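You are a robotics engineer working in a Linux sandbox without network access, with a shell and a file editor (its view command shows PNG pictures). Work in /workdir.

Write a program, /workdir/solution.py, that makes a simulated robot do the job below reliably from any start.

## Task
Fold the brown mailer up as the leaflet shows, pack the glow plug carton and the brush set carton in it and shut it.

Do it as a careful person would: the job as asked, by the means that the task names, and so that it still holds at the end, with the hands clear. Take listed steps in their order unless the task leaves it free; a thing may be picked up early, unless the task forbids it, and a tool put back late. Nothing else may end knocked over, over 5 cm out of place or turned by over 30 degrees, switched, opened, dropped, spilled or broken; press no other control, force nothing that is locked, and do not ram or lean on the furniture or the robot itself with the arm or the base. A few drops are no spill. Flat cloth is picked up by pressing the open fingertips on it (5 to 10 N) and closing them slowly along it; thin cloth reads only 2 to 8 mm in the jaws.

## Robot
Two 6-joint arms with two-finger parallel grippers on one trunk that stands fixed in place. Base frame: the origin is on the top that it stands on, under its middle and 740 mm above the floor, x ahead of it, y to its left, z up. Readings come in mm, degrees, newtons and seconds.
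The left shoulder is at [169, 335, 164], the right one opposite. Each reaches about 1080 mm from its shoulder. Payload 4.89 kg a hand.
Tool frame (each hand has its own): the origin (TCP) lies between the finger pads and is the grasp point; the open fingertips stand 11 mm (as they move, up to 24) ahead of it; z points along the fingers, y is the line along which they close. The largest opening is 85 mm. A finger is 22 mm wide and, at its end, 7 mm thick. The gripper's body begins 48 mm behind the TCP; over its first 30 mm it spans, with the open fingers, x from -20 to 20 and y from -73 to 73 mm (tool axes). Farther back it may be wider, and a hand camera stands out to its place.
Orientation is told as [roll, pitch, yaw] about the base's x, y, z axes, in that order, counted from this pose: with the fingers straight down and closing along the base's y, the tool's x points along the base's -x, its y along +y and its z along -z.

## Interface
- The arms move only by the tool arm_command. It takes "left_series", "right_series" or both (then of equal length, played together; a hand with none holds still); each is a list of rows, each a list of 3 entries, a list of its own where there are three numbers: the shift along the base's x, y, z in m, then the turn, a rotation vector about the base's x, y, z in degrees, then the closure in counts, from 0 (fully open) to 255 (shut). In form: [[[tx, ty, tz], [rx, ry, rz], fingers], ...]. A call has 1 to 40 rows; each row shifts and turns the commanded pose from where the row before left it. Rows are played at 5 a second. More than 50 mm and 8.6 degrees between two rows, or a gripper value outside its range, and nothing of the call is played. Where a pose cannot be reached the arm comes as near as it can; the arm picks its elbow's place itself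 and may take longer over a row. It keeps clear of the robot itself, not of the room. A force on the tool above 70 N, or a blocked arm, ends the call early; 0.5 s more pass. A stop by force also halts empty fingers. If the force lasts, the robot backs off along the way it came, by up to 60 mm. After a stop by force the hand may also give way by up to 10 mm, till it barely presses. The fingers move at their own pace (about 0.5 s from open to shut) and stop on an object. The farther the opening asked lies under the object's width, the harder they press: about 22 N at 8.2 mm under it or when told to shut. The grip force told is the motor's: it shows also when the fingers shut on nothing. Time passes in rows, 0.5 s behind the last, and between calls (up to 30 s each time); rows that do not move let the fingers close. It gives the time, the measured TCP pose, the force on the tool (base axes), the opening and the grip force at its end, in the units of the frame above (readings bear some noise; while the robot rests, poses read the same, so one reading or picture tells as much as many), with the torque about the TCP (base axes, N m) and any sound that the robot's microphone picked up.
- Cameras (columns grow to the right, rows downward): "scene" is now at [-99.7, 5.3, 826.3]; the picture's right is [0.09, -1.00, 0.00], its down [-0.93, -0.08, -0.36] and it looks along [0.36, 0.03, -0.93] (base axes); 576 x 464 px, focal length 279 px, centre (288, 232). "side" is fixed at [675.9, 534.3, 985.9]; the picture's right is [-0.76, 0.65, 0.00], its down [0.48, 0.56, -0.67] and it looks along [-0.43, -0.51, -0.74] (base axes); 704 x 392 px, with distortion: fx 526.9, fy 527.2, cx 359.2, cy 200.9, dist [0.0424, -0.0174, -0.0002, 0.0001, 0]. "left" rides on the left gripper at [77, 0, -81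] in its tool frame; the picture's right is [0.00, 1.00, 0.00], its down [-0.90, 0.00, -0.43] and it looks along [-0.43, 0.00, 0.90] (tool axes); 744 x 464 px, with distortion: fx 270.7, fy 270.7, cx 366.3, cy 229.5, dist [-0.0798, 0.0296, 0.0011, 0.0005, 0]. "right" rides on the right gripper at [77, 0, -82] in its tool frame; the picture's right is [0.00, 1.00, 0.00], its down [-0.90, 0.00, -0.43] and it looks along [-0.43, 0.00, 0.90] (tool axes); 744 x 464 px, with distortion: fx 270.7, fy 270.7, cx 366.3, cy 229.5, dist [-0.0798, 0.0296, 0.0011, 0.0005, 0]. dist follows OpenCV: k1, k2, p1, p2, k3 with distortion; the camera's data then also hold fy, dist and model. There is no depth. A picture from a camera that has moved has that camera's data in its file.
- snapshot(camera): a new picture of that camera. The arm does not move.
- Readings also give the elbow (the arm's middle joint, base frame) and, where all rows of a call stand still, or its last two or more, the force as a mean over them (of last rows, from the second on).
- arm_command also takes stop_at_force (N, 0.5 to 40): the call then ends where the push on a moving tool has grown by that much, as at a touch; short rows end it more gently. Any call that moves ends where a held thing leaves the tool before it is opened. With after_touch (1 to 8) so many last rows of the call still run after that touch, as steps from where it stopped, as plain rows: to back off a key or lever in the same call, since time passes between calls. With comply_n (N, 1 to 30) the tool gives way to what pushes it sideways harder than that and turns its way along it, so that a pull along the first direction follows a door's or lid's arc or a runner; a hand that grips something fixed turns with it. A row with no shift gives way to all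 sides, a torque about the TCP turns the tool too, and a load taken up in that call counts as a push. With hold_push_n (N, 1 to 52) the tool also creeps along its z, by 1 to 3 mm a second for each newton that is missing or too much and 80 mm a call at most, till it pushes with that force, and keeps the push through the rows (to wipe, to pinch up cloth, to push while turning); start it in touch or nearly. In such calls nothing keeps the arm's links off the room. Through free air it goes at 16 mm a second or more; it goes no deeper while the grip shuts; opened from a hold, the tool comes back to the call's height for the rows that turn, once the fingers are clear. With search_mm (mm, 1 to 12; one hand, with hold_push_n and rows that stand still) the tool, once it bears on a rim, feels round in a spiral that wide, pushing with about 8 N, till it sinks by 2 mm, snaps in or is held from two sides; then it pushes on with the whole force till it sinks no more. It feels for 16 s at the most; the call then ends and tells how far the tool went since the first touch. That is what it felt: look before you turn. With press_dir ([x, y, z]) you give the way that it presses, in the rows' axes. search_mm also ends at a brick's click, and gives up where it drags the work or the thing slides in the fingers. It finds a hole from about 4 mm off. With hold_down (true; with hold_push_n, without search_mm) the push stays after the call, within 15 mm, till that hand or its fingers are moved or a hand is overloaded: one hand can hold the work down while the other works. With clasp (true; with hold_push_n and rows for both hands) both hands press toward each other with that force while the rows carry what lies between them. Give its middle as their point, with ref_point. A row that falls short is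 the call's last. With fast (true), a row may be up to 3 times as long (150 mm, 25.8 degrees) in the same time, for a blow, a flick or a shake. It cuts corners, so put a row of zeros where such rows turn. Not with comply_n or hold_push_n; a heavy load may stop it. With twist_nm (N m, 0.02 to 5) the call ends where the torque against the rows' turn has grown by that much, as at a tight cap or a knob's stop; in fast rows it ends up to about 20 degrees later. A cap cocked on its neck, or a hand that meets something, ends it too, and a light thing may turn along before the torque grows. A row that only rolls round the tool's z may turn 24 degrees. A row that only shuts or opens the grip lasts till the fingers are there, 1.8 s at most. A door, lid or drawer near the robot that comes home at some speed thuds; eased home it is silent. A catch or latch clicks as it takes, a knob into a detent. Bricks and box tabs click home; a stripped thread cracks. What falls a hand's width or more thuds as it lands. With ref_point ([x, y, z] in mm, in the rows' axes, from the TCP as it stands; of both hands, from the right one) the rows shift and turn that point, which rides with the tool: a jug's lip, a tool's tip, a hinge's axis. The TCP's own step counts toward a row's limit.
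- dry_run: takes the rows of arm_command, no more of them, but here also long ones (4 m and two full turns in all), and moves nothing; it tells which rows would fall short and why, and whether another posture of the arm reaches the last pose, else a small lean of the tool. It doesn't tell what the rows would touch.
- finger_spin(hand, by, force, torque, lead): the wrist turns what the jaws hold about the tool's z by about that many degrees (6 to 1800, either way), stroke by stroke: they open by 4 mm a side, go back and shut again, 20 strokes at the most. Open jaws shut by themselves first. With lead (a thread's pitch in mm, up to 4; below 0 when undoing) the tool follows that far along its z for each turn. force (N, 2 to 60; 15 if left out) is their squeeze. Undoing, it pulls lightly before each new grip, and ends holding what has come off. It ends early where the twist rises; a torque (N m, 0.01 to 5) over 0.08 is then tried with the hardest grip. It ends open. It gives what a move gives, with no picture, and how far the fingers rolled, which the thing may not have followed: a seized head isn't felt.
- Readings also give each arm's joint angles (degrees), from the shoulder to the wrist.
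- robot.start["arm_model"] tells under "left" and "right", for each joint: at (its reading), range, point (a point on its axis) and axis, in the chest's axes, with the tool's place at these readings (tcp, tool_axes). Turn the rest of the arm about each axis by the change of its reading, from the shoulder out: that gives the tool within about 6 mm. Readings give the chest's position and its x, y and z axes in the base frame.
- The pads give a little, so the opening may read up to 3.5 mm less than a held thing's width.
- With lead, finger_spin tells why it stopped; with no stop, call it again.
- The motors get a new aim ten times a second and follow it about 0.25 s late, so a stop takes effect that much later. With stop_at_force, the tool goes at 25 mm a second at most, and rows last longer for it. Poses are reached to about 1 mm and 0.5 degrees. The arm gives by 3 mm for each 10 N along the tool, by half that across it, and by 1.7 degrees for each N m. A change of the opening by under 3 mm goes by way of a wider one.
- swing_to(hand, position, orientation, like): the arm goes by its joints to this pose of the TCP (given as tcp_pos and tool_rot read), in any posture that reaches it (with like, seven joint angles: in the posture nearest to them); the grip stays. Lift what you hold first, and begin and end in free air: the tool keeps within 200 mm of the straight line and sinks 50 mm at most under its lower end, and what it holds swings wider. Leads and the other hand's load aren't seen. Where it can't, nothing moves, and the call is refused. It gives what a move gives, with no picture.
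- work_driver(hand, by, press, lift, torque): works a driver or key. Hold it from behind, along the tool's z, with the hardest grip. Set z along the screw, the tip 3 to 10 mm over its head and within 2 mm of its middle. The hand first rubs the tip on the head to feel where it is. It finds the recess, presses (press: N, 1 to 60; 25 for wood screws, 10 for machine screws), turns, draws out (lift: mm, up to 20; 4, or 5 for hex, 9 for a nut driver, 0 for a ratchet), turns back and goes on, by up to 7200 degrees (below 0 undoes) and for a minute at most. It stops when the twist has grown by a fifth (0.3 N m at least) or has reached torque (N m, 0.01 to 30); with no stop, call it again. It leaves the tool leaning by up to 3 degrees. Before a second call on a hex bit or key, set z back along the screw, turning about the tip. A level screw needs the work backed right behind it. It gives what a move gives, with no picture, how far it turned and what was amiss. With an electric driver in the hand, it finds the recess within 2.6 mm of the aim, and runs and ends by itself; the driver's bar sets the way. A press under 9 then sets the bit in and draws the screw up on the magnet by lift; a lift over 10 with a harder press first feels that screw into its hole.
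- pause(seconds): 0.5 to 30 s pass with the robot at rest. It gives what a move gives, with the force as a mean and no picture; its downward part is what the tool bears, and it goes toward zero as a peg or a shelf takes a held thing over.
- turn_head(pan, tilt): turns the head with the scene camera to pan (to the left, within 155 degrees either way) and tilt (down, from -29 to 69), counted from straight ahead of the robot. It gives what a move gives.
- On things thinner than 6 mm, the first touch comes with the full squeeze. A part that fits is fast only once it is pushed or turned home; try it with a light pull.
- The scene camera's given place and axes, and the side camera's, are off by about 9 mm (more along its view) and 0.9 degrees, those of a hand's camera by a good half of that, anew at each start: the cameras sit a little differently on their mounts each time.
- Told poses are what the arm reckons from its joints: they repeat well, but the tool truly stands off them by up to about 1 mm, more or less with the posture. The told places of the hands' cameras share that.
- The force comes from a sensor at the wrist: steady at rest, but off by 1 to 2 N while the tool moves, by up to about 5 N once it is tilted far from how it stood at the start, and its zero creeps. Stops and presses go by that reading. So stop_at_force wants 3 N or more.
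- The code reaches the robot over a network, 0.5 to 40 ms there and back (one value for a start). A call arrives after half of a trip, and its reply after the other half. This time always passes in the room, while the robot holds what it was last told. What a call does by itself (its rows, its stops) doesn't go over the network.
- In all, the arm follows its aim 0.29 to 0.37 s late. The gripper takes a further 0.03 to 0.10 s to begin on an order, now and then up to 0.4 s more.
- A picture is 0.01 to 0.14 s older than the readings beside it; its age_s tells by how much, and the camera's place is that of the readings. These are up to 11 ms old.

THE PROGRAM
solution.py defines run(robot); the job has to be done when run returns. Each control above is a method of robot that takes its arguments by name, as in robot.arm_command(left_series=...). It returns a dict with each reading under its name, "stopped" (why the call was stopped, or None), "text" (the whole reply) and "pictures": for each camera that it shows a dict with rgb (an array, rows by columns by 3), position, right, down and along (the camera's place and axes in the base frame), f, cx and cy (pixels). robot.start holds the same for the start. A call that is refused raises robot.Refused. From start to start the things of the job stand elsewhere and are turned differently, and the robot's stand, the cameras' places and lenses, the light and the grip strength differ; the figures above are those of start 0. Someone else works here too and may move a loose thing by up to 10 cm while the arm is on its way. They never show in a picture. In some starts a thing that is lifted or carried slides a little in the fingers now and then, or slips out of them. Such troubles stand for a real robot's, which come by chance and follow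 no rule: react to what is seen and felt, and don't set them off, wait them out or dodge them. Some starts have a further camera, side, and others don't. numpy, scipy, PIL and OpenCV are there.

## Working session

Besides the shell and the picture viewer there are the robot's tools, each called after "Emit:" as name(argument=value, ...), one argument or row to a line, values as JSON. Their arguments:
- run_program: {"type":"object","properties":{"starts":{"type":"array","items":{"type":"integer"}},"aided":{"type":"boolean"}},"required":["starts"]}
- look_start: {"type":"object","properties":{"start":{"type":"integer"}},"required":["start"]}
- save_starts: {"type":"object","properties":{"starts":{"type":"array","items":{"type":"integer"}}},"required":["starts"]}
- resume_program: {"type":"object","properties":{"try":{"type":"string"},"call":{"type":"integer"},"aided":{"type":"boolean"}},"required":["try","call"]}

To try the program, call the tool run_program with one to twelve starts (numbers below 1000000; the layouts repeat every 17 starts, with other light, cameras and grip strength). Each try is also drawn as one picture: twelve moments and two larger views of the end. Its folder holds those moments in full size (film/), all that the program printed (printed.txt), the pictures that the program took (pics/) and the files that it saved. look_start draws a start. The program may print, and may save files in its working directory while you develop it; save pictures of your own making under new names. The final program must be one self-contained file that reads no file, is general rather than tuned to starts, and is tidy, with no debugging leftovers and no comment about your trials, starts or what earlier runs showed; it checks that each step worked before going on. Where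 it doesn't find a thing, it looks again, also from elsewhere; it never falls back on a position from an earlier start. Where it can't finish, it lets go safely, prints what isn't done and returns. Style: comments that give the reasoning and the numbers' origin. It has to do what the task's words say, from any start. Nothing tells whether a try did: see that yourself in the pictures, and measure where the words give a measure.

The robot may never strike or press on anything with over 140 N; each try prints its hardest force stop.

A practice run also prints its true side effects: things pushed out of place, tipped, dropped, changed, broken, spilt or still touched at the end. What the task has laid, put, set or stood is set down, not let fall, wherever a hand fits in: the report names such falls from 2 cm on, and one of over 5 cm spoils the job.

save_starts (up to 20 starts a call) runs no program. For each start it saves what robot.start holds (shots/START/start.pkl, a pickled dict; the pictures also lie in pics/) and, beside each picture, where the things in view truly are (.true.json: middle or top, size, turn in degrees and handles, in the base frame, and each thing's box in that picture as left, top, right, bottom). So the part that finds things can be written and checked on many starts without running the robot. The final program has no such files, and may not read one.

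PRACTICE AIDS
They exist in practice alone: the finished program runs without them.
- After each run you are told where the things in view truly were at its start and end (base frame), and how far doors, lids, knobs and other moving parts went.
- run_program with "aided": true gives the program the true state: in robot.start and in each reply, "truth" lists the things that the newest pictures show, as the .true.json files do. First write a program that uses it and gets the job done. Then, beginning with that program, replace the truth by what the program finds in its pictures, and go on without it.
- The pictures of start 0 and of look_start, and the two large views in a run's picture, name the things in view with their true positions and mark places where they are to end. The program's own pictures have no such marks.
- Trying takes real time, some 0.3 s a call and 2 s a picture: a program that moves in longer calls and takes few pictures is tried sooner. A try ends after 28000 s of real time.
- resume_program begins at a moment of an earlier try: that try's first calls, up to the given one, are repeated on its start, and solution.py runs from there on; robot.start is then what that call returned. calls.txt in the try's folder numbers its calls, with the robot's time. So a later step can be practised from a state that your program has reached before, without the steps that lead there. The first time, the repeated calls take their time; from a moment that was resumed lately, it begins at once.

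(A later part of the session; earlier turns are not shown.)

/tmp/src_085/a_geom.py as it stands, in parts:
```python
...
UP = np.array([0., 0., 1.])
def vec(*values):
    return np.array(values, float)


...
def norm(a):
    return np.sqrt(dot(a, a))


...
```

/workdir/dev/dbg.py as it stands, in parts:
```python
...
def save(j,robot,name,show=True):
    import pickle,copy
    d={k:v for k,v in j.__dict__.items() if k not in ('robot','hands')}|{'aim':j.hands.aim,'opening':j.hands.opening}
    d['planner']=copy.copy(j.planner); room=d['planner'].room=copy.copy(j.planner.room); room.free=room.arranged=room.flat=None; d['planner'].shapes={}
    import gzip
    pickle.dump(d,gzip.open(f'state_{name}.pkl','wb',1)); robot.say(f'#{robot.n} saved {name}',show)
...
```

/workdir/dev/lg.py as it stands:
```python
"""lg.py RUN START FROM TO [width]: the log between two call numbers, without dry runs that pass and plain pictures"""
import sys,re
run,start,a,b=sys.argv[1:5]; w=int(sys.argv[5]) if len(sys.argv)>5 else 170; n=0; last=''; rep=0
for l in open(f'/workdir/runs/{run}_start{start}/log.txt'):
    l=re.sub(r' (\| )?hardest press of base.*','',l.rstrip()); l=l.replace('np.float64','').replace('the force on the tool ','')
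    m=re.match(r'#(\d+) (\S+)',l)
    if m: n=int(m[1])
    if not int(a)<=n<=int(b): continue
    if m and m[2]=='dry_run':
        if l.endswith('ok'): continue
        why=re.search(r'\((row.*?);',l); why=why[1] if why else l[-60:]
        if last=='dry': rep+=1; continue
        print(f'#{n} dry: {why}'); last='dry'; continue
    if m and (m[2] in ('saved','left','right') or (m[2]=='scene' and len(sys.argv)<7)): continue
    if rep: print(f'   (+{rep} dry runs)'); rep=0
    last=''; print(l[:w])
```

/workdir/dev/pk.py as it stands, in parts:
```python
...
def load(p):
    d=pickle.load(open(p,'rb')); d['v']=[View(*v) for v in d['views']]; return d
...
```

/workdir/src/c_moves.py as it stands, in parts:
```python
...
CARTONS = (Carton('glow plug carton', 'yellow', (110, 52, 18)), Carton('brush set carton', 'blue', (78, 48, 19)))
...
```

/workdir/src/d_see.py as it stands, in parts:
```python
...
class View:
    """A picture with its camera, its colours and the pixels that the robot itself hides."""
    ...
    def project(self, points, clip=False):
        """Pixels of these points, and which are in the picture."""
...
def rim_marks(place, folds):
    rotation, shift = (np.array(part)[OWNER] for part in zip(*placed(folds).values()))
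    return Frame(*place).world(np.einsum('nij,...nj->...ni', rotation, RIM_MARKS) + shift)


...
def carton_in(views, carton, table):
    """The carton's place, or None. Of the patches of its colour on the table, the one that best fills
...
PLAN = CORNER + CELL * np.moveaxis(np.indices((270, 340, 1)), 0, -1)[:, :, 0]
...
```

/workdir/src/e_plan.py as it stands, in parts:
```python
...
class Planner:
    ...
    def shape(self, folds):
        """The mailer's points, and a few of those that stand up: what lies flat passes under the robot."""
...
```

View /workdir/runs/086_start114/film.png

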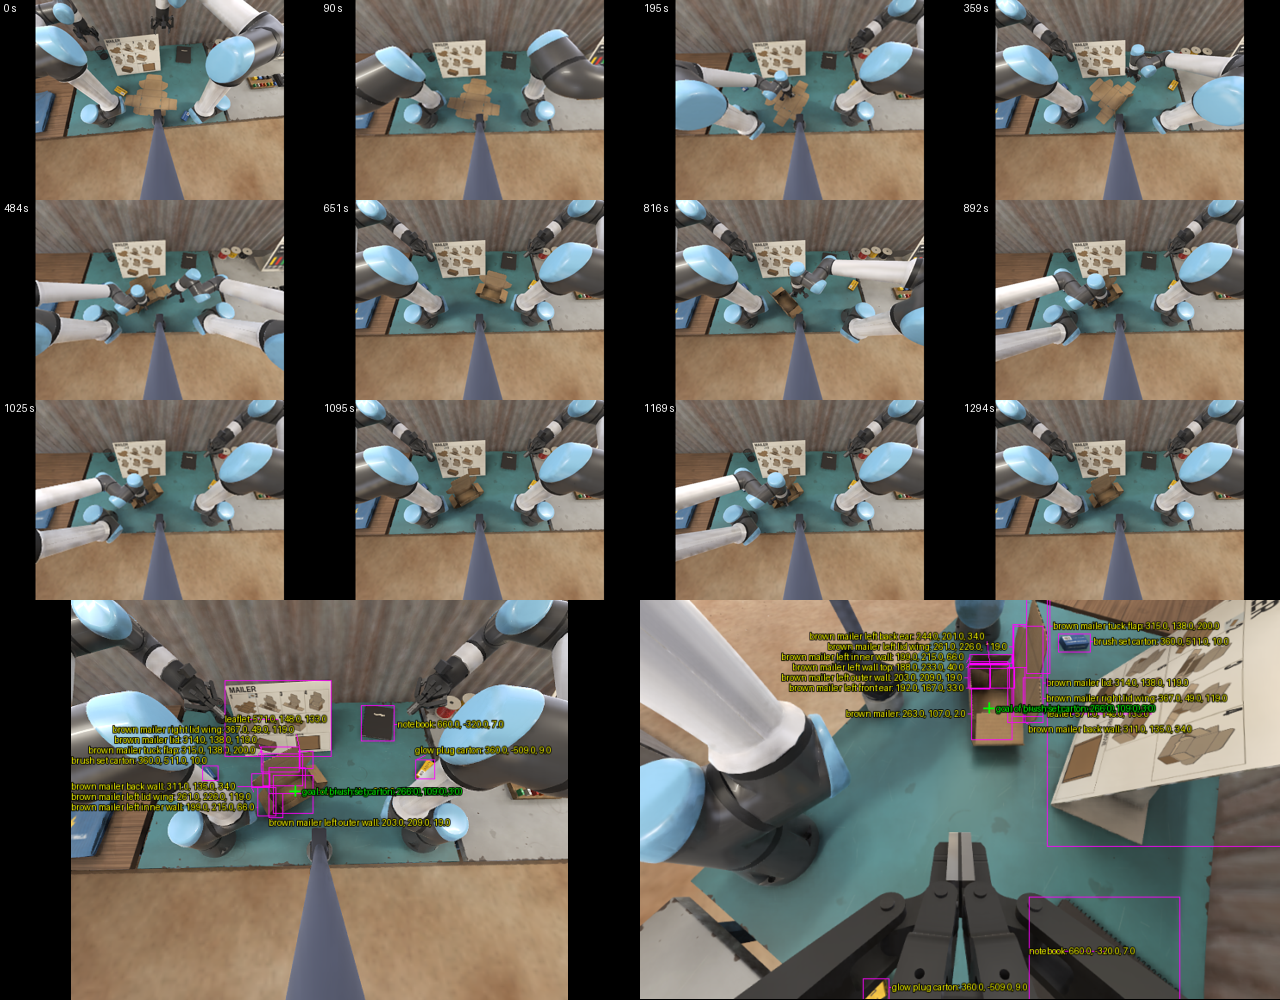

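```bash
cd /workdir; grep "look" runs/086_start114/log.txt | sed -n 8,40p | cut -c1-170; grep -h "^#[0-9]* look" runs/086_start1{02,08,11,15,17,18,05}/log.txt | grep "be+" | grep -v "o-\|o+" | cut -c1-120; cat > /tmp/v.py <<'E'
import sys; sys.path.insert(0,'/workdir/dev')
from dbg import *
import pickle
from PIL import Image
rows=[]
draw=sys.argv[1]=='1'
for k,f in enumerate(sys.argv[2:]):
    d=pickle.load(open(f,'rb'))
    views=[View(n,p,l,e) for (n,p,l),e in zip(d['views'],d['errors'])]
    place,folds=d['found'] or d['belief'][::-1]
    ims=[]
    for v in views[:3]:
        im=v.rgb.copy(); m=rim_marks(place,folds)
        px=v.project(m[0])[0]; c=np.clip(px.mean(0),0,[v.shape[1],v.shape[0]]).astype(int)
        im=cv2.resize(im,None,fx=3,fy=3,interpolation=cv2.INTER_CUBIC)
        if draw:
            for p in px: cv2.circle(im,tuple((p*3+1).astype(int)),1,(255,0,0),-1)
        im=np.pad(im,((400,400),(400,400),(0,0))); x,y=c*3+400
        ims.append(im[y-220:y+220,x-240:x+240])
    rows.append(np.hstack(ims))
Image.fromarray(np.vstack(rows)).save('/workdir/pics/t.png')
E
python3 /tmp/v.py 1 runs/086_start114/look226.pkl runs/086_start114/look269.pkl
```

```text
#166 look front=90 tuck=41 fe+=-31 fe-=-31 at[ 324.  -83. -182.] err[0. 0.] 0.0
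#179 look front=90 tuck=40 fe+=-31 fe-=-32 at[215.  20.  50.] err[0. 0.] 0.0
#213 look front=83 back=88 tuck=8 fe+=-30 be+=-15 fe-=-30 be-=-14 at[204.   6.  55.] err[0. 0.] 0.0
#226 look front=83 back=87 tuck=8 fe+=-31 be+=-14 fe-=-31 be-=-14 at[234. 106.  30.] err[0. 0.] 0.0
#269 look front=90 back=81 tuck=8 fe+=-31 be+=-14 fe-=90 be-=90 o-=50 t-=57 i-=43 at[235. 107.  29.] err[0. 0.] 0.0
#282 look front=90 back=79 tuck=7 fe+=-31 be+=-12 fe-=90 be-=90 o-=50 t-=45 i-=52 at[ 268. -108.  -20.] err[0. 0.] 0.0
#325 look front=91 back=81 tuck=8 fe+=90 be+=90 o+=50 t+=57 i+=44 fe-=90 be-=90 o-=50 t-=39 i-=58 at[ 269. -107.  -21.] err[0. 0.] 0.0
#338 look front=91 back=73 lid=12 fe+=90 be+=90 o+=52 t+=49 i+=53 fe-=90 be-=90 o-=49 t-=37 i-=64 at[ 214.  -89. -130.] err[0. 0.] 0.0
#370 look front=90 back=85 fe+=90 be+=89 o+=34 t+=56 i+=43 fe-=90 be-=90 o-=49 t-=35 i-=67 at[ 214.  -90. -131.] err[0. 0.] 0.0
#383 look front=89 back=78 lid=9 fe+=90 be+=88 o+=30 t+=57 i+=45 fe-=90 be-=90 o-=50 t-=32 i-=69 at[197. 109. 130.] err[0. 0.] 0.0
#410 look front=89 back=84 tuck=7 fe+=90 be+=85 o+=30 t+=55 i+=47 fe-=90 be-=90 o-=49 t-=49 i-=47 at[199. 113. 129.] err[0. 0.] 0.0
#423 look front=87 back=86 tuck=8 fe+=88 be+=85 o+=29 t+=59 i+=45 fe-=90 be-=90 o-=48 t-=47 i-=47 at[252. 107.  30.] err[0. 0.] 0.0
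#468 look front=87 back=87 tuck=7 fe+=87 be+=85 o+=29 t+=61 i+=43 fe-=90 be-=90 o-=43 t-=56 i-=40 at[254. 106.  29.] err[0. 0.] 0.0
#501 look front=87 back=87 tuck=8 fe+=87 be+=85 o+=29 t+=62 i+=41 fe-=91 be-=90 o-=41 t-=57 i-=40 at[256. 107.  30.] err[0. 0.] 0.0
#534 look front=87 back=87 tuck=7 fe+=88 be+=85 o+=28 t+=64 i+=39 fe-=90 be-=90 o-=40 t-=57 i-=42 at[258. 106.  30.] err[0. 0.] 0.0
#567 look front=87 back=87 tuck=8 fe+=89 be+=85 o+=28 t+=64 i+=39 fe-=90 be-=90 o-=38 t-=58 i-=42 at[259. 107.  30.] err[0. 0.] 0.0
#600 look front=86 back=87 tuck=8 fe+=87 be+=85 o+=29 t+=64 i+=38 fe-=90 be-=90 o-=40 t-=58 i-=43 at[262. 107.  30.] err[0. 0.] 0.0
#633 look front=86 back=87 tuck=7 fe+=87 be+=85 o+=29 t+=64 i+=38 fe-=90 be-=90 o-=39 t-=59 i-=43 at[263. 107.  30.] err[0. 0.] 0.0
#218 look front=79 back=93 tuck=9 fe+=-33 be+=-33 fe-=-33 be-=-34 at[271.  15.  60.] err[0. 0.] 0.0
#200 look front=77 back=94 tuck=9 fe+=-30 be+=-29 be-=-35 at[195. -59.  71.] err[0. 0.] 0.0
#228 look front=74 back=91 tuck=10 fe+=-22 be+=-34 be-=-36 at[232. -74. -50.] err[0. 0.] 0.0
#222 look front=79 back=93 tuck=7 fe+=-31 be+=-35 fe-=-30 be-=-34 at[206.  80.  42.] err[0. 0.] 0.0
#235 look front=79 back=89 fe+=-33 be+=-32 fe-=-32 be-=-32 at[ 289. -125.  -10.] err[0. 0.] 0.0
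#189 look front=80 back=94 tuck=10 fe+=-37 be+=-35 fe-=-35 be-=-35 at[195. -57.  70.] err[0. 0.] 0.0
#202 look front=78 back=93 tuck=9 fe+=-34 be+=-36 fe-=-34 be-=-34 at[271.  18.  50.] err[0. 0.] 0.0
#303 look front=78 back=95 tuck=8 fe+=-29 be+=-35 fe-=-29 be-=-35 at[214. 104.  31.] err[0. 0.] 0.0
#211 look front=77 back=87 tuck=24 fe+=-29 be+=-36 fe-=-28 be-=-35 at[207. 117.  31.] err[0. 0.] 0.0
#227 look front=79 back=93 tuck=10 fe+=-29 be+=-34 fe-=-28 be-=-34 at[128. 125.  40.] err[0. 0.] 0.0
```

View /workdir/pics/t.png

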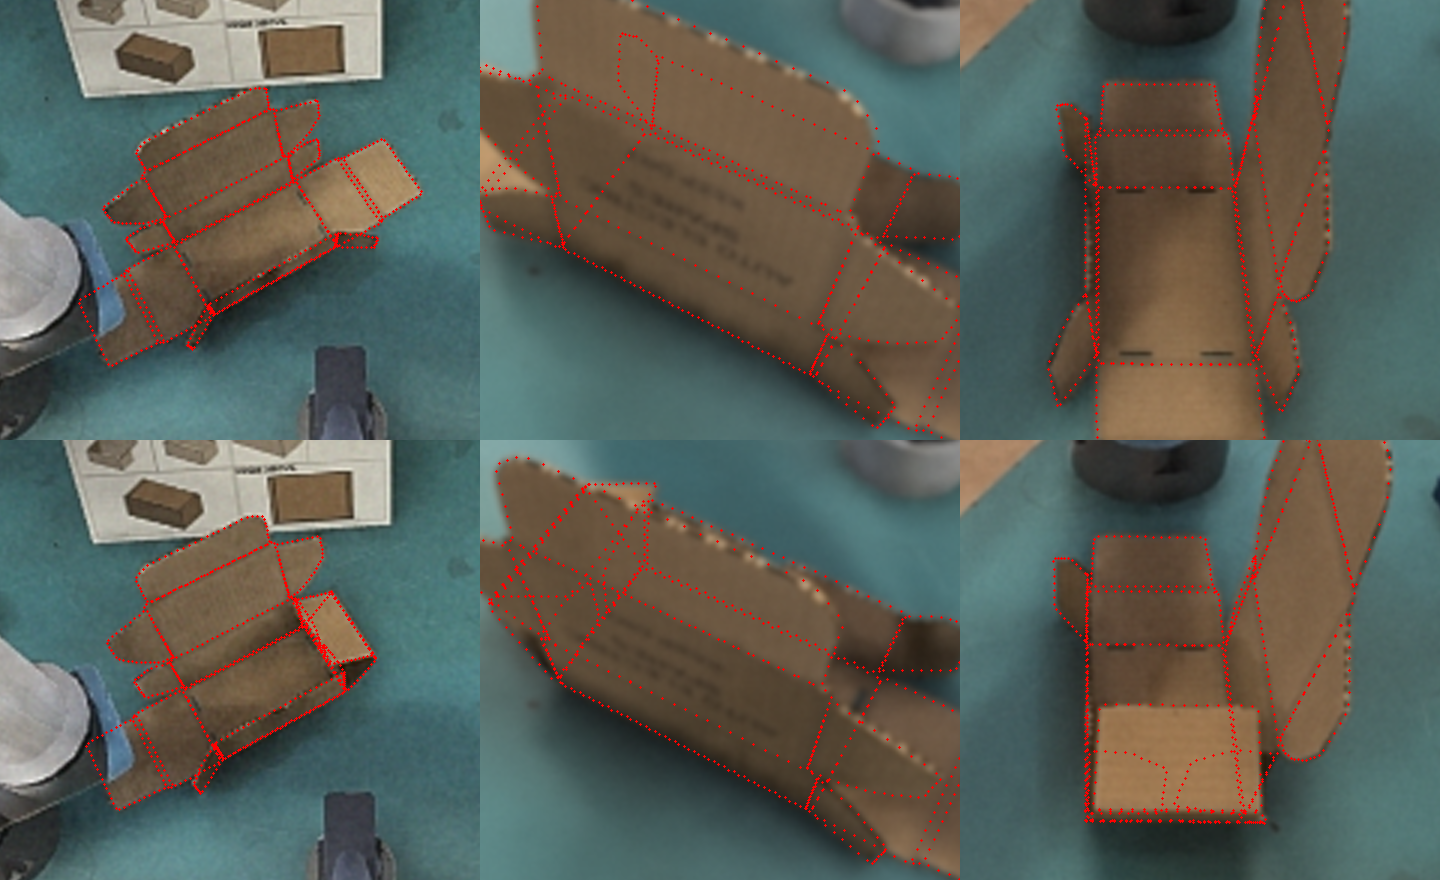

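```bash
cd /workdir; python3 dev/lg.py 086 105 186 204 230 | head -40; echo; python3 dev/lg.py 086 105 342 560 200 | grep -v "^#[0-9]* dry\|dry runs" | head -120
```

```text
#187 472s l19 tip[282.5   0.1  79.8] F[-0.6  0.   0.5] w47.4 oF[-2.7  1.3 29.7] el133 j7 -69
#188 474s l9 tip[236.2   0.1  26.1] F[ 2.1  1.4 13.3] w2.9 oF[-2.3  0.9 29.3] el142 j7 -65
#189 478s l17 tip[-24.6   0.  183.7] F[ 1.6  0.5 -1. ] w3.2 oF[-2.4  1.8 29.5] el127 j7 19
#190 pause {'seconds': 3}
#191 484s l6 tip[127.5  -0.1 183.3] F[-1.2  0.3 -1.1] w3.2 oF[-2.6  1.7 28.9] el135 j7 -27
#192 486s l5 tip[126.8   0.1 253.9] F[-0.4  0.6 -0.5] w30.1 oF[-2.7  1.8 28.8] el125 j7 -27
#194 488s l6 tip[262.4   9.9 250.1] F[-0.6  0.7 -0.3] w0.0 oF[-2.7  1.8 29.2] el124 j7 -54
#195 489s l3 tip[262.1  10.  130.3] F[-0.4  0.  -0.3] w0.0 oF[-2.3  1.4 29.1] el141 j7 -54
#196 496s l34 tip[10.9  8.9 29.2] F[18.3  9.8 48.5] w0.0 oF[-2.9 -0.2 28.9] el152 j7 -0
#197 pause {'seconds': 6}
#198 507s l16 tip[107.6   9.6 259.1] F[-0.3 -0.1 -0.6] w0.0 oF[-2.3 -2.3 28.8] el125 j7 -24 the left upper arm leant on something, up to 12 N
Trying again: the left arm finds no way to where it should go
#200 511s r6 tip[  -2.6 -205.2   85.6] F[-0.6  0.2 -1. ] w84.8 oF[-0.6  0.1 -0.1] el128 j7 -85 the left upper arm leant on something, up to 12 N
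#202 518s r30 tip[ -66.6 -507.1  320. ] F[ 0.4 -1.8 -1.8] w0.0 oF[-0.3 -0.1 -0.8] el99 j7 24
#204 522s r12 tip[-437.6 -743.3  356.6] F[ 0.5  0.3 -0.7] w0.0 oF[-0.6 -0.2  0. ] el101 j7 -2

#342 look front=91 back=90 tuck=7 fe+=84 be+=83 w+=87 o+=89 t+=90 i+=90 fe-=72 be-=82 w-=84 o-=90 t-=90 i-=90 at[ 322. -163.   30.] err[0. 0.] 0.0
#342 next_side done 1559s
open_needs Way(margin=(9.571067810058594), hand='left', s=1, option=(25,)) [ 322.3 -163.2   29.8]
#344 850s r27 tip[   5.6 -120.5  164.6] F[ 0.4 -1.1 -0.8] w0.0 oF[-1.1  0.2  1.8] el126 j7 -127
#347 863s r5 tip[  5.8 -98.4  81.7] F[-0.1 -0.9 -1.1] w0.0 oF[-1.3  0.5  1.7] el136 j7 -124
#348 864s r5 tip[  6.  -95.1  67.7] F[-1.1 -0.7  4.4] w0.0 oF[-1.4  0.2  1.9] el137 j7 -124
#349 866s r5 tip[  6.1 -95.3  67.4] F[-2.5 -0.6 10.7] w0.0 oF[-1.4 -0.   1.8] el137 j7 -124
#350 868s r5 tip[  6.1 -95.4  67.4] F[-0.6 -0.7 13.3] w0.0 oF[-1.4  0.1  1.7] el137 j7 -124
#351 869s r5 tip[  6.2 -95.2  67.2] F[-5.1 -1.5 22.4] w0.0 oF[-1.   0.1  1.8] el137 j7 -124
#352 871s r4 tip[  5.9 -96.2  67.3] F[ 1.6 -0.8 18.6] w0.0 oF[-0.8  0.1  1.8] el138 j7 -124
#354 876s l20 tip[ 43.5  24.5 260.3] F[-0.7  0.8 -0.2] w38.1 oF[ 2.7 -1.  18. ] el83 j7 -8
#355 879s l9 tip[ 51.2  25.  195.6] F[-0.6  0.3 -0.4] w2.9 oF[ 2.2 -1.2 18.1] el90 j7 -9
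#356 882s l10 tip[133.8  25.9 135.3] F[4.7 7.7 9.3] w3.2 oF[ 0.5 -1.4 18.8] el100 j7 -2
#357 pause {'seconds': 6}
#358 890s l7 tip[ 90.5  25.3 179.8] F[0.8 1.5 0.9] w2.9 oF[-1.2 -1.9 18.5] el94 j7 -0
#359 892s l5 tip[ 48.9  24.8 236.1] F[-0.5 -0.1 -1. ] w30.1 oF[-0.7 -1.2 18.6] el86 j7 4
#361 898s l22 tip[301.  366.7 319.8] F[-1.6  0.1  2.4] w0.0 oF[-0.7 -1.4 18.7] el99 j7 24
#362 899s r3 tip[   5.6 -122.1  163.2] F[ 0.6 -0.9 -1.3] w0.0 oF[-1.2  0.6  1.7] el127 j7 -127
#364 905s r27 tip[  -0.9 -161.2  319.6] F[ 0.1 -1.1 -1.6] w0.0 oF[-1.7  0.2  2.5] el99 j7 24
#367 look front=91 back=84 lid=-21 tuck=61 fe+=83 be+=79 w+=87 o+=89 t+=90 i+=90 fe-=72 be-=77 w-=84 o-=89 t-=90 i-=90 at[ 322. -165.   30.] err[0. 0.] 0.0
#367 open_lid done 1676s
grasp glow plug carton [ 380. -410.  340.] right [410. 320. 335.] (180, 0) 25.0
#369 911s r11 tip[ -74.3 -241.3   58.9] F[ 0.5 -0.1 -1.4] w75.5 oF[-1.   0.6  2. ] el146 j7 -4
hover [ 380. -410.  340.] [ 379.2 -408.7  -19.9]
#372 912s r1 tip[ -74.9 -240.2   43.5] F[-0.1 -0.3 -0.8] w75.5 oF[-1.1  0.3  2.2] el147 j7 -3
#373 914s r6 tip[ -74.6 -240.2   14. ] F[ 0.3 -0.3 -0.3] w75.5 oF[-1.3  0.3  2.1] el150 j7 -3
#374 916s r1 tip[ -74.6 -240.2    8.2] F[-0.2  0.1  2.4] w51.8 oF[-1.2  0.2  1.9] el150 j7 -3
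#375 917s r1 tip[ -74.7 -239.9   37.4] F[ 0.8 -0.1 -3. ] w51.8 oF[-1.3  0.   2.1] el147 j7 -3
#377 919s r9 tip[-45.2   0.6  97.3] F[-0.3 -0.4 -2.1] w51.8 oF[-0.9 -0.3  2.1] el141 j7 82
#380 930s r6 tip[ 0.4  0.5 51.8] F[-0.2  0.9 -2.4] w51.8 oF[-1.3  0.4  1.8] el140 j7 83
#381 932s r9 tip[ 0.7  0.3 22.2] F[ 0.5  0.3 -2.4] w51.8 oF[-1.1  0.1  1.8] el142 j7 83 stopped in row 9 (right hand): changed by as much as was asked; the commanded pose now lies on the row's line, a
#382 933s r1 tip[ 0.6  0.4 23.8] F[ 0.2 -0.  -1. ] w59.2 oF[-1.4  0.1  2.1] el142 j7 83
#383 934s r4 tip[-0.6 -0.1 98.4] F[ 0.  -0.4 -1.7] w59.2 oF[-1.7  0.3  1.7] el136 j7 83
in box 0.786013986013986
#386 938s r12 tip[  -1.7 -161.   320.2] F[ 0.5 -1.5 -1.6] w0.0 oF[-2.2  0.2  2.4] el99 j7 24
#389 look front=91 back=84 lid=-23 tuck=61 fe+=83 be+=80 w+=88 o+=89 t+=90 i+=90 fe-=72 be-=76 w-=84 o-=89 t-=90 i-=90 at[ 323. -164.   30.] err[0. 0.] 0.0
grasp brush set carton [ 246.1 -380.1  -89.4] left [ 430. -420.  380.] (180, 0) 19.5
#391 944s r10 tip[ -38.  -274.3  356.5] F[ 0.2 -0.  -1.2] w0.0 oF[-1.6  0.2  2.3] el101 j7 -1
#393 951s l32 tip[-176.2 -148.5   57.7] F[-0.4  0.  -0.3] w72.3 oF[-0.2 -0.2 -1.3] el54 j7 -22
hover [ 246.1 -380.1  -89.4] None
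#397 959s l32 tip[304.1 364.5 319.9] F[-1.4 -0.1  2.2] w0.0 oF[-0.5 -0.1 -1.3] el99 j7 24
#399 961s r10 tip[  -3.8 -161.5  320.3] F[-0.1 -2.3 -2. ] w0.0 oF[-1.5  0.3  1.9] el99 j7 24
#404 966s r10 tip[-218.5 -160.2   56.5] F[ 0.5 -1.  -1.4] w0.0 oF[-1.1  0.4  2.2] el144 j7 40
nudge brush set carton [ 253.4 -386.2  -54.4] right [42.3 30.3  0. ]
#406 968s r11 tip[-177.9 -156.3   55.7] F[-0.  -1.4 -1.5] w0.0 oF[-1.8  0.3  1.9] el140 j7 45
#408 971s r12 tip[  -4.3 -160.9  320. ] F[-0.7 -1.9 -2.2] w0.0 oF[-1.4 -0.1  1.7] el99 j7 24
grasp brush set carton [ 283.8 -354.3   90. ] left [ 430. -420.  380.] (0, 0) 24.0
#413 975s r10 tip[ -37.7 -275.   356.4] F[ 0.3 -0.2 -1.6] w0.0 oF[-1.4  0.6  1.7] el101 j7 -1
#415 980s l23 tip[-131.1 -143.8   58.2] F[-0.5  0.1 -0.1] w72.3 oF[ 1.1 -0.2 -1.4] el59 j7 -26
hover [ 283.8 -354.3   90. ] None
#419 987s l25 tip[303.2 365.1 319.7] F[-1.6  0.1  1.8] w0.0 oF[-0.1 -0.1 -1.5] el99 j7 24
#421 989s r10 tip[  -3.7 -161.3  320. ] F[-0.2 -2.4 -1.4] w0.0 oF[-1.8  0.   1.6] el99 j7 24
grasp brush set carton [ 286.6 -354.   -90.7] left [ 430. -420.  380.] (180, 0) 24.0
#426 992s r10 tip[ -38.3 -274.9  356.5] F[-0.2 -0.1 -1.4] w0.0 oF[-1.7  0.3  2.1] el101 j7 -1
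#428 1000s l30 tip[-128.9 -145.2   58.5] F[-0.3  0.2 -0.6] w71.7 oF[ 0.5 -0.4 -1.7] el59 j7 -26
hover [ 286.6 -354.   -90.7] None
#432 1007s l30 tip[303.5 364.3 319.6] F[-1.6  0.   1.8] w0.0 oF[-0.1 -0.  -0.8] el99 j7 24
#434 1009s r10 tip[  -4.1 -161.   320.4] F[ 0.3 -2.3 -1.8] w0.0 oF[-1.3 -0.3  1.7] el99 j7 24
grasp brush set carton [ 286.8 -354.4  -90. ] left [ 430. -420.  380.] (180, 0) 24.0
#439 1013s r10 tip[ -37.5 -275.4  356.7] F[ 0.3 -0.3 -1.3] w0.0 oF[-1.   0.2  2.2] el101 j7 -1
#441 1018s l23 tip[-128.1 -145.6   57.1] F[-0.6  0.6  0.1] w71.7 oF[ 0.4 -0.3 -1. ] el59 j7 -26
hover [ 286.8 -354.4  -90. ] None
#445 1025s l25 tip[304.7 364.5 319.9] F[-2.   0.2  2.2] w0.0 oF[ 0.5  0.3 -1.2] el99 j7 24
#447 1027s r10 tip[  -4.2 -160.8  319.9] F[ 0.3 -2.3 -1.9] w0.0 oF[-1.9  0.4  1.9] el99 j7 24
grasp brush set carton [ 286.7 -353.5  -92.9] left [ 430. -420.  380.] (180, 0) 24.0
#452 1030s r10 tip[ -37.5 -275.3  356.3] F[ 1.2  0.9 -2.2] w0.0 oF[-1.4  0.6  1.9] el101 j7 -1
#454 1038s l30 tip[-128.  -144.5   59.2] F[-1.   0.6 -0.5] w71.7 oF[-0.3  0.9 -1.2] el59 j7 -29
hover [ 286.7 -353.5  -92.9] None
Trying again: the brush set carton could not be picked up
#458 1040s l6 tip[-127.6 -144.3  152.9] F[-1.   0.  -0.7] w83.5 oF[-0.6  0.2 -1.3] el52 j7 -29
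#460 1046s l28 tip[303.6 364.5 320.2] F[-1.6  0.   1.7] w0.0 oF[-0.  -0.2 -1.4] el99 j7 24
#462 1049s r10 tip[  -3.6 -161.   319.8] F[ 0.1 -2.2 -1.4] w0.0 oF[-1.9  0.1  2.2] el99 j7 24
#465 look front=91 back=84 lid=-23 tuck=61 fe+=83 be+=80 w+=88 o+=89 t+=90 i+=90 fe-=72 be-=75 w-=84 o-=89 t-=90 i-=90 at[ 323. -163.   30.] err[0. 0.] 0.0
grasp brush set carton [ 283.7 -350.9  -91. ] left [ 430. -420.  380.] (180, 0) 24.0
#467 1055s r10 tip[ -38.8 -275.4  356.6] F[ 0.6  0.5 -1.8] w0.0 oF[-1.4 -0.1  1.8] el101 j7 -1
#469 1062s l30 tip[-129.4 -141.4   58.9] F[-1.2 -0.   0. ] w71.7 oF[-0.2 -0.8 -1.1] el60 j7 -26
hover [ 283.7 -350.9  -91. ] None
#473 1069s l25 tip[303.1 364.8 319.2] F[-2.3  0.3  1.6] w0.0 oF[-0.  -0.8 -1.1] el99 j7 24
#475 1071s r10 tip[  -3.4 -160.6  319.6] F[-0.1 -2.  -1.8] w0.0 oF[-1.7 -0.   2. ] el99 j7 24
grasp brush set carton [ 284.  -353.7  -90.7] left [ 430. -420.  380.] (180, 0) 24.0
#480 1075s r10 tip[ -37.9 -275.5  356.2] F[ 0.3 -0.2 -1.6] w0.0 oF[-2.  -0.4  1.7] el101 j7 -1
#482 1082s l30 tip[-128.6 -144.2   59.3] F[-0.9  0.3  0. ] w72.3 oF[-0.2  0.1 -2. ] el59 j7 -26
hover [ 284.  -353.7  -90.7] None
#486 1088s l25 tip[303.5 364.1 318.6] F[-1.8  0.3  1.8] w0.0 oF[-0.4 -0.1 -1.2] el99 j7 24
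#488 1091s r10 tip[  -4.2 -161.4  319.5] F[-0.4 -2.4 -1.5] w0.0 oF[-1.3  0.2  1.9] el99 j7 24
grasp brush set carton [ 284.  -353.    89.4] left [ 430. -420.  380.] (0, 0) 24.0
#493 1094s r10 tip[ -37.6 -274.9  356.4] F[-0.2  0.2 -1. ] w0.0 oF[-1.7  0.2  2.4] el101 j7 -1
#495 1100s l23 tip[-129.4 -144.2   57.8] F[-0.9  0.8 -0.3] w71.7 oF[ 0.4  0.2 -1. ] el59 j7 -26
hover [ 284.  -353.    89.4] None
#499 1106s l25 tip[303.7 364.6 320.2] F[-1.5  0.6  2.2] w0.0 oF[-0.6 -0.  -1.6] el99 j7 24
#501 1109s r10 tip[  -4.1 -161.6  320.1] F[ 0.3 -2.9 -1.8] w0.0 oF[-1.7  0.1  2. ] el99 j7 24
grasp brush set carton [ 282.5 -353.6   91.4] left [ 430. -420.  380.] (0, 0) 24.0
#506 1112s r10 tip[ -37.3 -275.1  356.4] F[ 0.1 -0.2 -1.4] w0.0 oF[-1.3  0.   2.2] el101 j7 -1
#508 1118s l23 tip[-130.8 -144.7   58.3] F[-0.6  0.1 -0.2] w72.0 oF[-0.2 -0.1 -1.3] el59 j7 -24
hover [ 282.5 -353.6   91.4] None
#512 1124s l25 tip[303.7 364.3 320.4] F[-2.  -0.4  2. ] w0.0 oF[ 0.2 -0.4 -1.4] el99 j7 24
#514 1126s r10 tip[  -3.9 -161.3  320.1] F[ 0.1 -1.8 -2.1] w0.0 oF[-2.2  0.   2. ] el99 j7 24
grasp brush set carton [ 283.5 -354.2  -89.5] left [ 430. -420.  380.] (180, 0) 24.0
#519 1130s r10 tip[ -37.5 -276.2  356.6] F[-0.2 -0.3 -1.7] w0.0 oF[-1.5  0.4  2.3] el101 j7 -2
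#521 1135s l23 tip[-129.9 -145.4   57.5] F[-0.8  0.1 -0.1] w71.7 oF[-0.2 -0.8 -1.7] el59 j7 -25
hover [ 283.5 -354.2  -89.5] None
#525 1142s l25 tip[303.4 365.2 319.9] F[-1.7  0.3  2.4] w0.0 oF[ 0.4 -0.7 -1.5] el99 j7 24
#527 1144s r10 tip[  -3.8 -160.7  319.9] F[-0.1 -1.8 -1.5] w0.0 oF[-1.6  0.2  2.1] el99 j7 24
grasp brush set carton [ 287.4 -354.8  -89.3] left [ 430. -420.  380.] (180, 0) 24.0
#532 1147s r10 tip[ -37.5 -274.6  356.3] F[ 0.3 -0.3 -1.3] w0.0 oF[-1.7 -0.   1.9] el101 j7 -1
#534 1153s l23 tip[-128.7 -146.7   57.9] F[-1.1  0.1  0.4] w71.7 oF[ 0.2 -0.3 -1.1] el59 j7 -25
hover [ 287.4 -354.8  -89.3] None
Trying again: the brush set carton could not be picked up
#538 1155s l6 tip[-128.5 -146.8  151.7] F[-1.1  0.7 -0.7] w83.5 oF[-0.1 -0.1 -1.4] el51 j7 -25
#540 1161s l23 tip[303.8 364.4 319.2] F[-1.3  0.4  2.2] w0.0 oF[-0.4 -0.3 -1.2] el99 j7 24
#542 1164s r10 tip[  -4.2 -161.4  320.4] F[-0.4 -2.3 -1.5] w0.0 oF[-1.3  0.3  2.7] el99 j7 24
#547 1182s l22 tip[ 80.1 122.8 286.5] F[-0.9  0.3 -0.3] w0.0 oF[ 0.4 -1.7 -2.2] el95 j7 -47
#550 1188s l22 tip[303.9 364.2 320.2] F[-1.9 -0.1  2.4] w0.0 oF[ 0.4 -2.5 -1.7] el98 j7 24
#552 1193s r22 tip[ 29.1  37.9 285.4] F[ 0.2 -0.5 -1.3] w0.0 oF[-1.5  0.3  2.1] el108 j7 -61
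#555 1198s r22 tip[  -4.7 -161.1  320.1] F[ 0.1 -2.  -2.8] w0.0 oF[-1.2  0.1  1.9] el99 j7 24
#555 LOST (359, (0.05022370913781289))
Stopped because the mailer cannot be made out. Not done: packing the cartons, shutting the lid.
```

View /workdir/runs/086_start105/film.png

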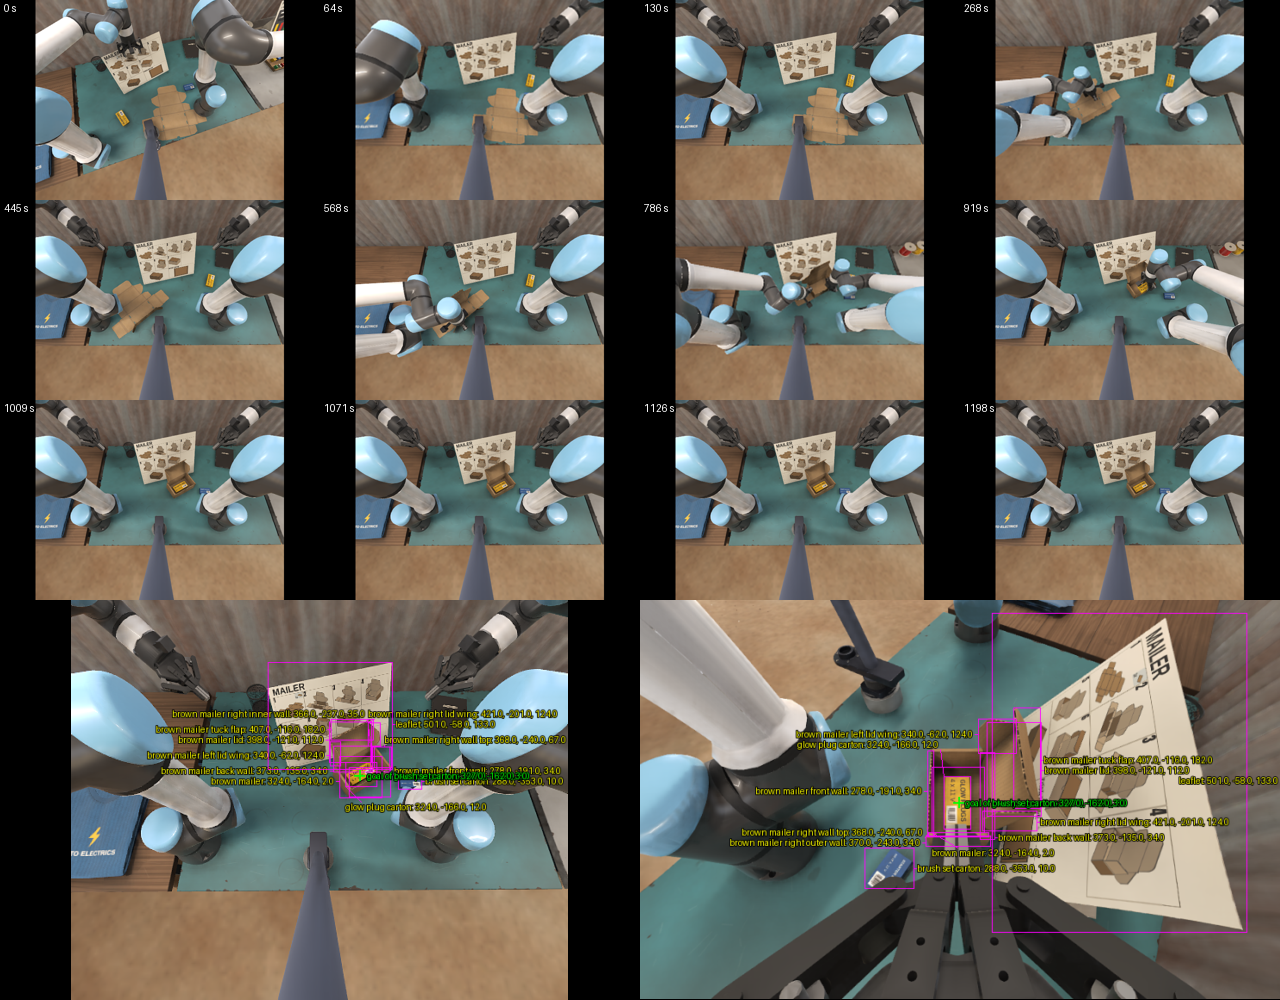

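```bash
cd /workdir; ls runs/086_start105/pics | grep -v json | awk -F_ '$1>=393 && $1<=430' | tr '\n' ' '; ls runs/086_start105/pics | tail -5; grep -n "hover" runs/086_start1*/log.txt | grep brush -v | cut -c1-110 | head -60
```

```text
405_scene.png 406_left.png 407_right.png 411_right.png 418_scene.png 419_left.png 424_right.png 427_scene.png 428_left.png 429_right.png 585_right.png
588_left.json
588_left.png
593_right.json
593_right.png
runs/086_start102/log.txt:47:hover [ 144.4 -258.1  -65.2] [ 143.  -257.1  -63.8]
runs/086_start102/log.txt:87:hover [ 50.6 248.1  43.7] [ 49.9 248.2  42.2]
runs/086_start102/log.txt:400:hover [320. 570.  60.] [321.4 572.9  59.3]
runs/086_start102/log.txt:427:hover [ 340. -550.  300.] [ 342.4 -550.2  -60.4]
runs/086_start105/log.txt:29:hover [172.8 166.4  18.5] [168.4 168.5  16.9]
runs/086_start105/log.txt:422:hover [ 380. -410.  340.] [ 379.2 -408.7  -19.9]
runs/086_start105/log.txt:451:hover [ 246.1 -380.1  -89.4] None
runs/086_start105/log.txt:476:hover [ 283.8 -354.3   90. ] None
runs/086_start105/log.txt:491:hover [ 286.6 -354.   -90.7] None
runs/086_start105/log.txt:506:hover [ 286.8 -354.4  -90. ] None
runs/086_start105/log.txt:521:hover [ 286.7 -353.5  -92.9] None
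runs/086_start105/log.txt:541:hover [ 283.7 -350.9  -91. ] None
runs/086_start105/log.txt:556:hover [ 284.  -353.7  -90.7] None
runs/086_start105/log.txt:571:hover [ 284.  -353.    89.4] None
runs/086_start105/log.txt:586:hover [ 282.5 -353.6   91.4] None
runs/086_start105/log.txt:601:hover [ 283.5 -354.2  -89.5] None
runs/086_start105/log.txt:616:hover [ 287.4 -354.8  -89.3] None
runs/086_start108/log.txt:29:hover [ 266.6 -334.1   43.2] [ 266.1 -336.2   46.6]
runs/086_start108/log.txt:39:hover [ 266.1 -336.2   46.6] [ 296.7 -381.5   46. ]
runs/086_start108/log.txt:45:hover [ 296.7 -381.5   46. ] [ 296.9 -380.4   46.6]
runs/086_start108/log.txt:71:hover [225.3 300.3  43.5] [227.5 298.2  46.9]
runs/086_start108/log.txt:414:hover [340. 550. 240.] [339.  547.8  59.7]
runs/086_start108/log.txt:441:hover [ 340. -550.  300.] [ 340.  -551.9  -60. ]
runs/086_start111/log.txt:29:hover [ 98.8 189.7  64.5] [ 95.9 190.8  65.2]
runs/086_start111/log.txt:425:hover [ 360. -530.  320.] [ 362.2 -529.3  -40.6]
runs/086_start111/log.txt:454:hover [ 273.2 -416.2  -23.2] [ 270.3 -416.7  -22.2]
runs/086_start114/log.txt:27:hover [295.1 310.6  52.5] [296.2 310.5  53.8]
runs/086_start114/log.txt:51:hover [  22.5 -226.5  -37.1] [  24.7 -225.7  -37.8]
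runs/086_start115/log.txt:29:hover [ 111.6 -271.    48.3] [ 110.2 -271.4   48.5]
runs/086_start115/log.txt:55:hover [165.7 280.3  -7.4] [165.  280.7  -6.5]
runs/086_start115/log.txt:384:hover [340. 530. 220.] [341.4 528.2  39.1]
runs/086_start115/log.txt:411:hover [ 340. -550.  120.] [ 338.  -550.   -61.3]
runs/086_start117/log.txt:29:hover [ 265.9 -328.9  -68.5] [ 265.1 -332.9  -66.2]
runs/086_start117/log.txt:55:hover [ 73.5 292.   81.2] [ 72.3 287.8  81. ]
runs/086_start117/log.txt:128:hover [ 92.9 267.6  84.7] [ 91.4 266.5  82.7]
runs/086_start117/log.txt:551:hover [300. 630.  60.] [301.9 630.8  60.2]
runs/086_start117/log.txt:580:hover [300. 390.  80.] [299.3 389.3  80.2]
runs/086_start118/log.txt:43:hover [ 141.1 -258.7  -68.6] [ 139.7 -261.9  -69.4]
runs/086_start118/log.txt:67:hover [293.1 323.7 -92.9] [291.5 323.6  83.2]
runs/086_start118/log.txt:394:hover [300. 570.  60.] [302.7 568.8  57.9]
runs/086_start118/log.txt:423:hover [300. 390. 260.] [ 297.5  391.3 -102.1]
```

```bash
cd /workdir; grep -n " left *$\| left$" runs/086_start105/log.txt | awk -F'#' '$2+0>=393 && $2+0<=432' | head; cd runs/086_start105/pics; python3 - <<'E'
import glob,json
for f in sorted(glob.glob('*_left.json')):
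    n=int(f[:3])
    if 395<n<460: d=json.load(open(f)); print(f,[round(x) for x in d['position']])
E
```

```text
450:#395 left 
457:#401 left 
467:#410 left 
475:#417 left 
482:#423 left 
490:#430 left 
406_left.json [416, 332, 447]
419_left.json [416, 332, 447]
428_left.json [416, 332, 447]
435_left.json [246, -303, 155]
441_left.json [418, 332, 447]
450_left.json [418, 332, 447]
457_left.json [284, -276, 155]
```

```bash
cd /workdir; cat > /tmp/h.py <<'E'
import sys; sys.path.insert(0,'/workdir/dev')
from dbg import *
import json,pickle
from PIL import Image
d=pickle.load(open('runs/086_start105/look389.pkl','rb'))
rows=[]
for n,before in ((435,vec(246,-380,0)),(457,vec(284,-354,0))):
    p=json.load(open(f'runs/086_start105/pics/{n}_left.json')); p['rgb']=np.array(Image.open(f'runs/086_start105/pics/{n}_left.png').convert('RGB'))
    v=View('left',p,(np.zeros((0,3)),np.zeros((0,3)),np.zeros(0)),d['errors'][1])
    print(carton_in([v],CARTONS[1],norm(PLAN-before)<70))
    hsv=cv2.cvtColor(cv2.GaussianBlur(p['rgb'],(0,0),.8).astype(np.float32)/255,cv2.COLOR_RGB2HSV)
    px=v.project(before+19*UP)[0].astype(int); print(px, hsv[px[1]-30:px[1]+31:10,px[0]-20:px[0]+21:10].reshape(-1,3).T*[[1],[100],[100]])
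    rows.append(np.hstack([p['rgb'],np.repeat(((v.evidence['blue']+1)*127).astype(np.uint8)[...,None],3,2)]))
Image.fromarray(np.vstack(rows)).save('pics/t.png')
E
python3 /tmp/h.py; python3 /tmp/v.py 1 runs/086_start105/look555.pkl; cp pics/t.png pics/t2.png; python3 /tmp/h.py > /dev/null
```

```text
None
[359 255] [[218.3 218.  219.2 217.4 218.2 218.2 218.3 218.8 218.8 218.  218.8 220.9 219.2 217.8 218.6 218.8 218.2 219.1 219.5 229.1 220.8 222.9 220.  219.1 320.   25.7  26.1  29.1 220.  228.   26.1  27.3
   28.8 221.3  12. ]
 [ 39.8  23.6  43.   43.8  39.3  43.3  39.8  40.3  41.   35.7  39.   15.9  40.5  39.3   9.7  38.7  14.6  38.7  38.3   6.9  18.1  23.3  29.2  38.7   2.2  14.6  19.   15.1  37.8   7.7  17.   21.
   13.   29.9   3.2]
 [ 46.3  49.8  47.5  47.5  43.9  49.8  46.3  46.7  45.9  45.1  48.2  54.1  47.5  45.9  56.9  48.6  59.2  46.7  45.1  62.4  54.1  47.1  44.3  46.7  54.5  56.5  47.5  85.9  46.7  51.   52.9  41.2
   75.7  42.   61.2]]
None
[361 256] [[218.2 216.9 220.9 217.3 218.  217.3 220.5 220.7 217.7 217.8 217.8 218.9 220.  217.1 217.5 220.  218.2 218.2 218.9 218.   27.4  24.8  27.3 220.6 219.   27.4  26.7  30.  222.2 218.3  28.3  28.9
   27.9 222.5 220.7]
 [ 38.6  36.4  17.2  40.2  42.6  38.8  37.7  23.5  39.1  40.7  39.   33.9  22.9  38.2  37.4  37.2  37.6  29.2  34.6  37.6  14.6  13.   11.2  28.4  37.   16.1  18.6  17.9  26.5  34.   16.5  16.6
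   17.6  24.7  28.3]
 [ 44.7  42.   50.2  43.9  45.1  45.5  44.7  46.7  43.1  44.3  46.3  42.7  46.3  43.1  42.   47.5  45.9  44.3  42.   42.7  94.1  87.5  76.9  42.7  42.4  85.5  56.9  48.2  40.   41.6  85.5  63.9
   62.4  38.   38.8]]
```

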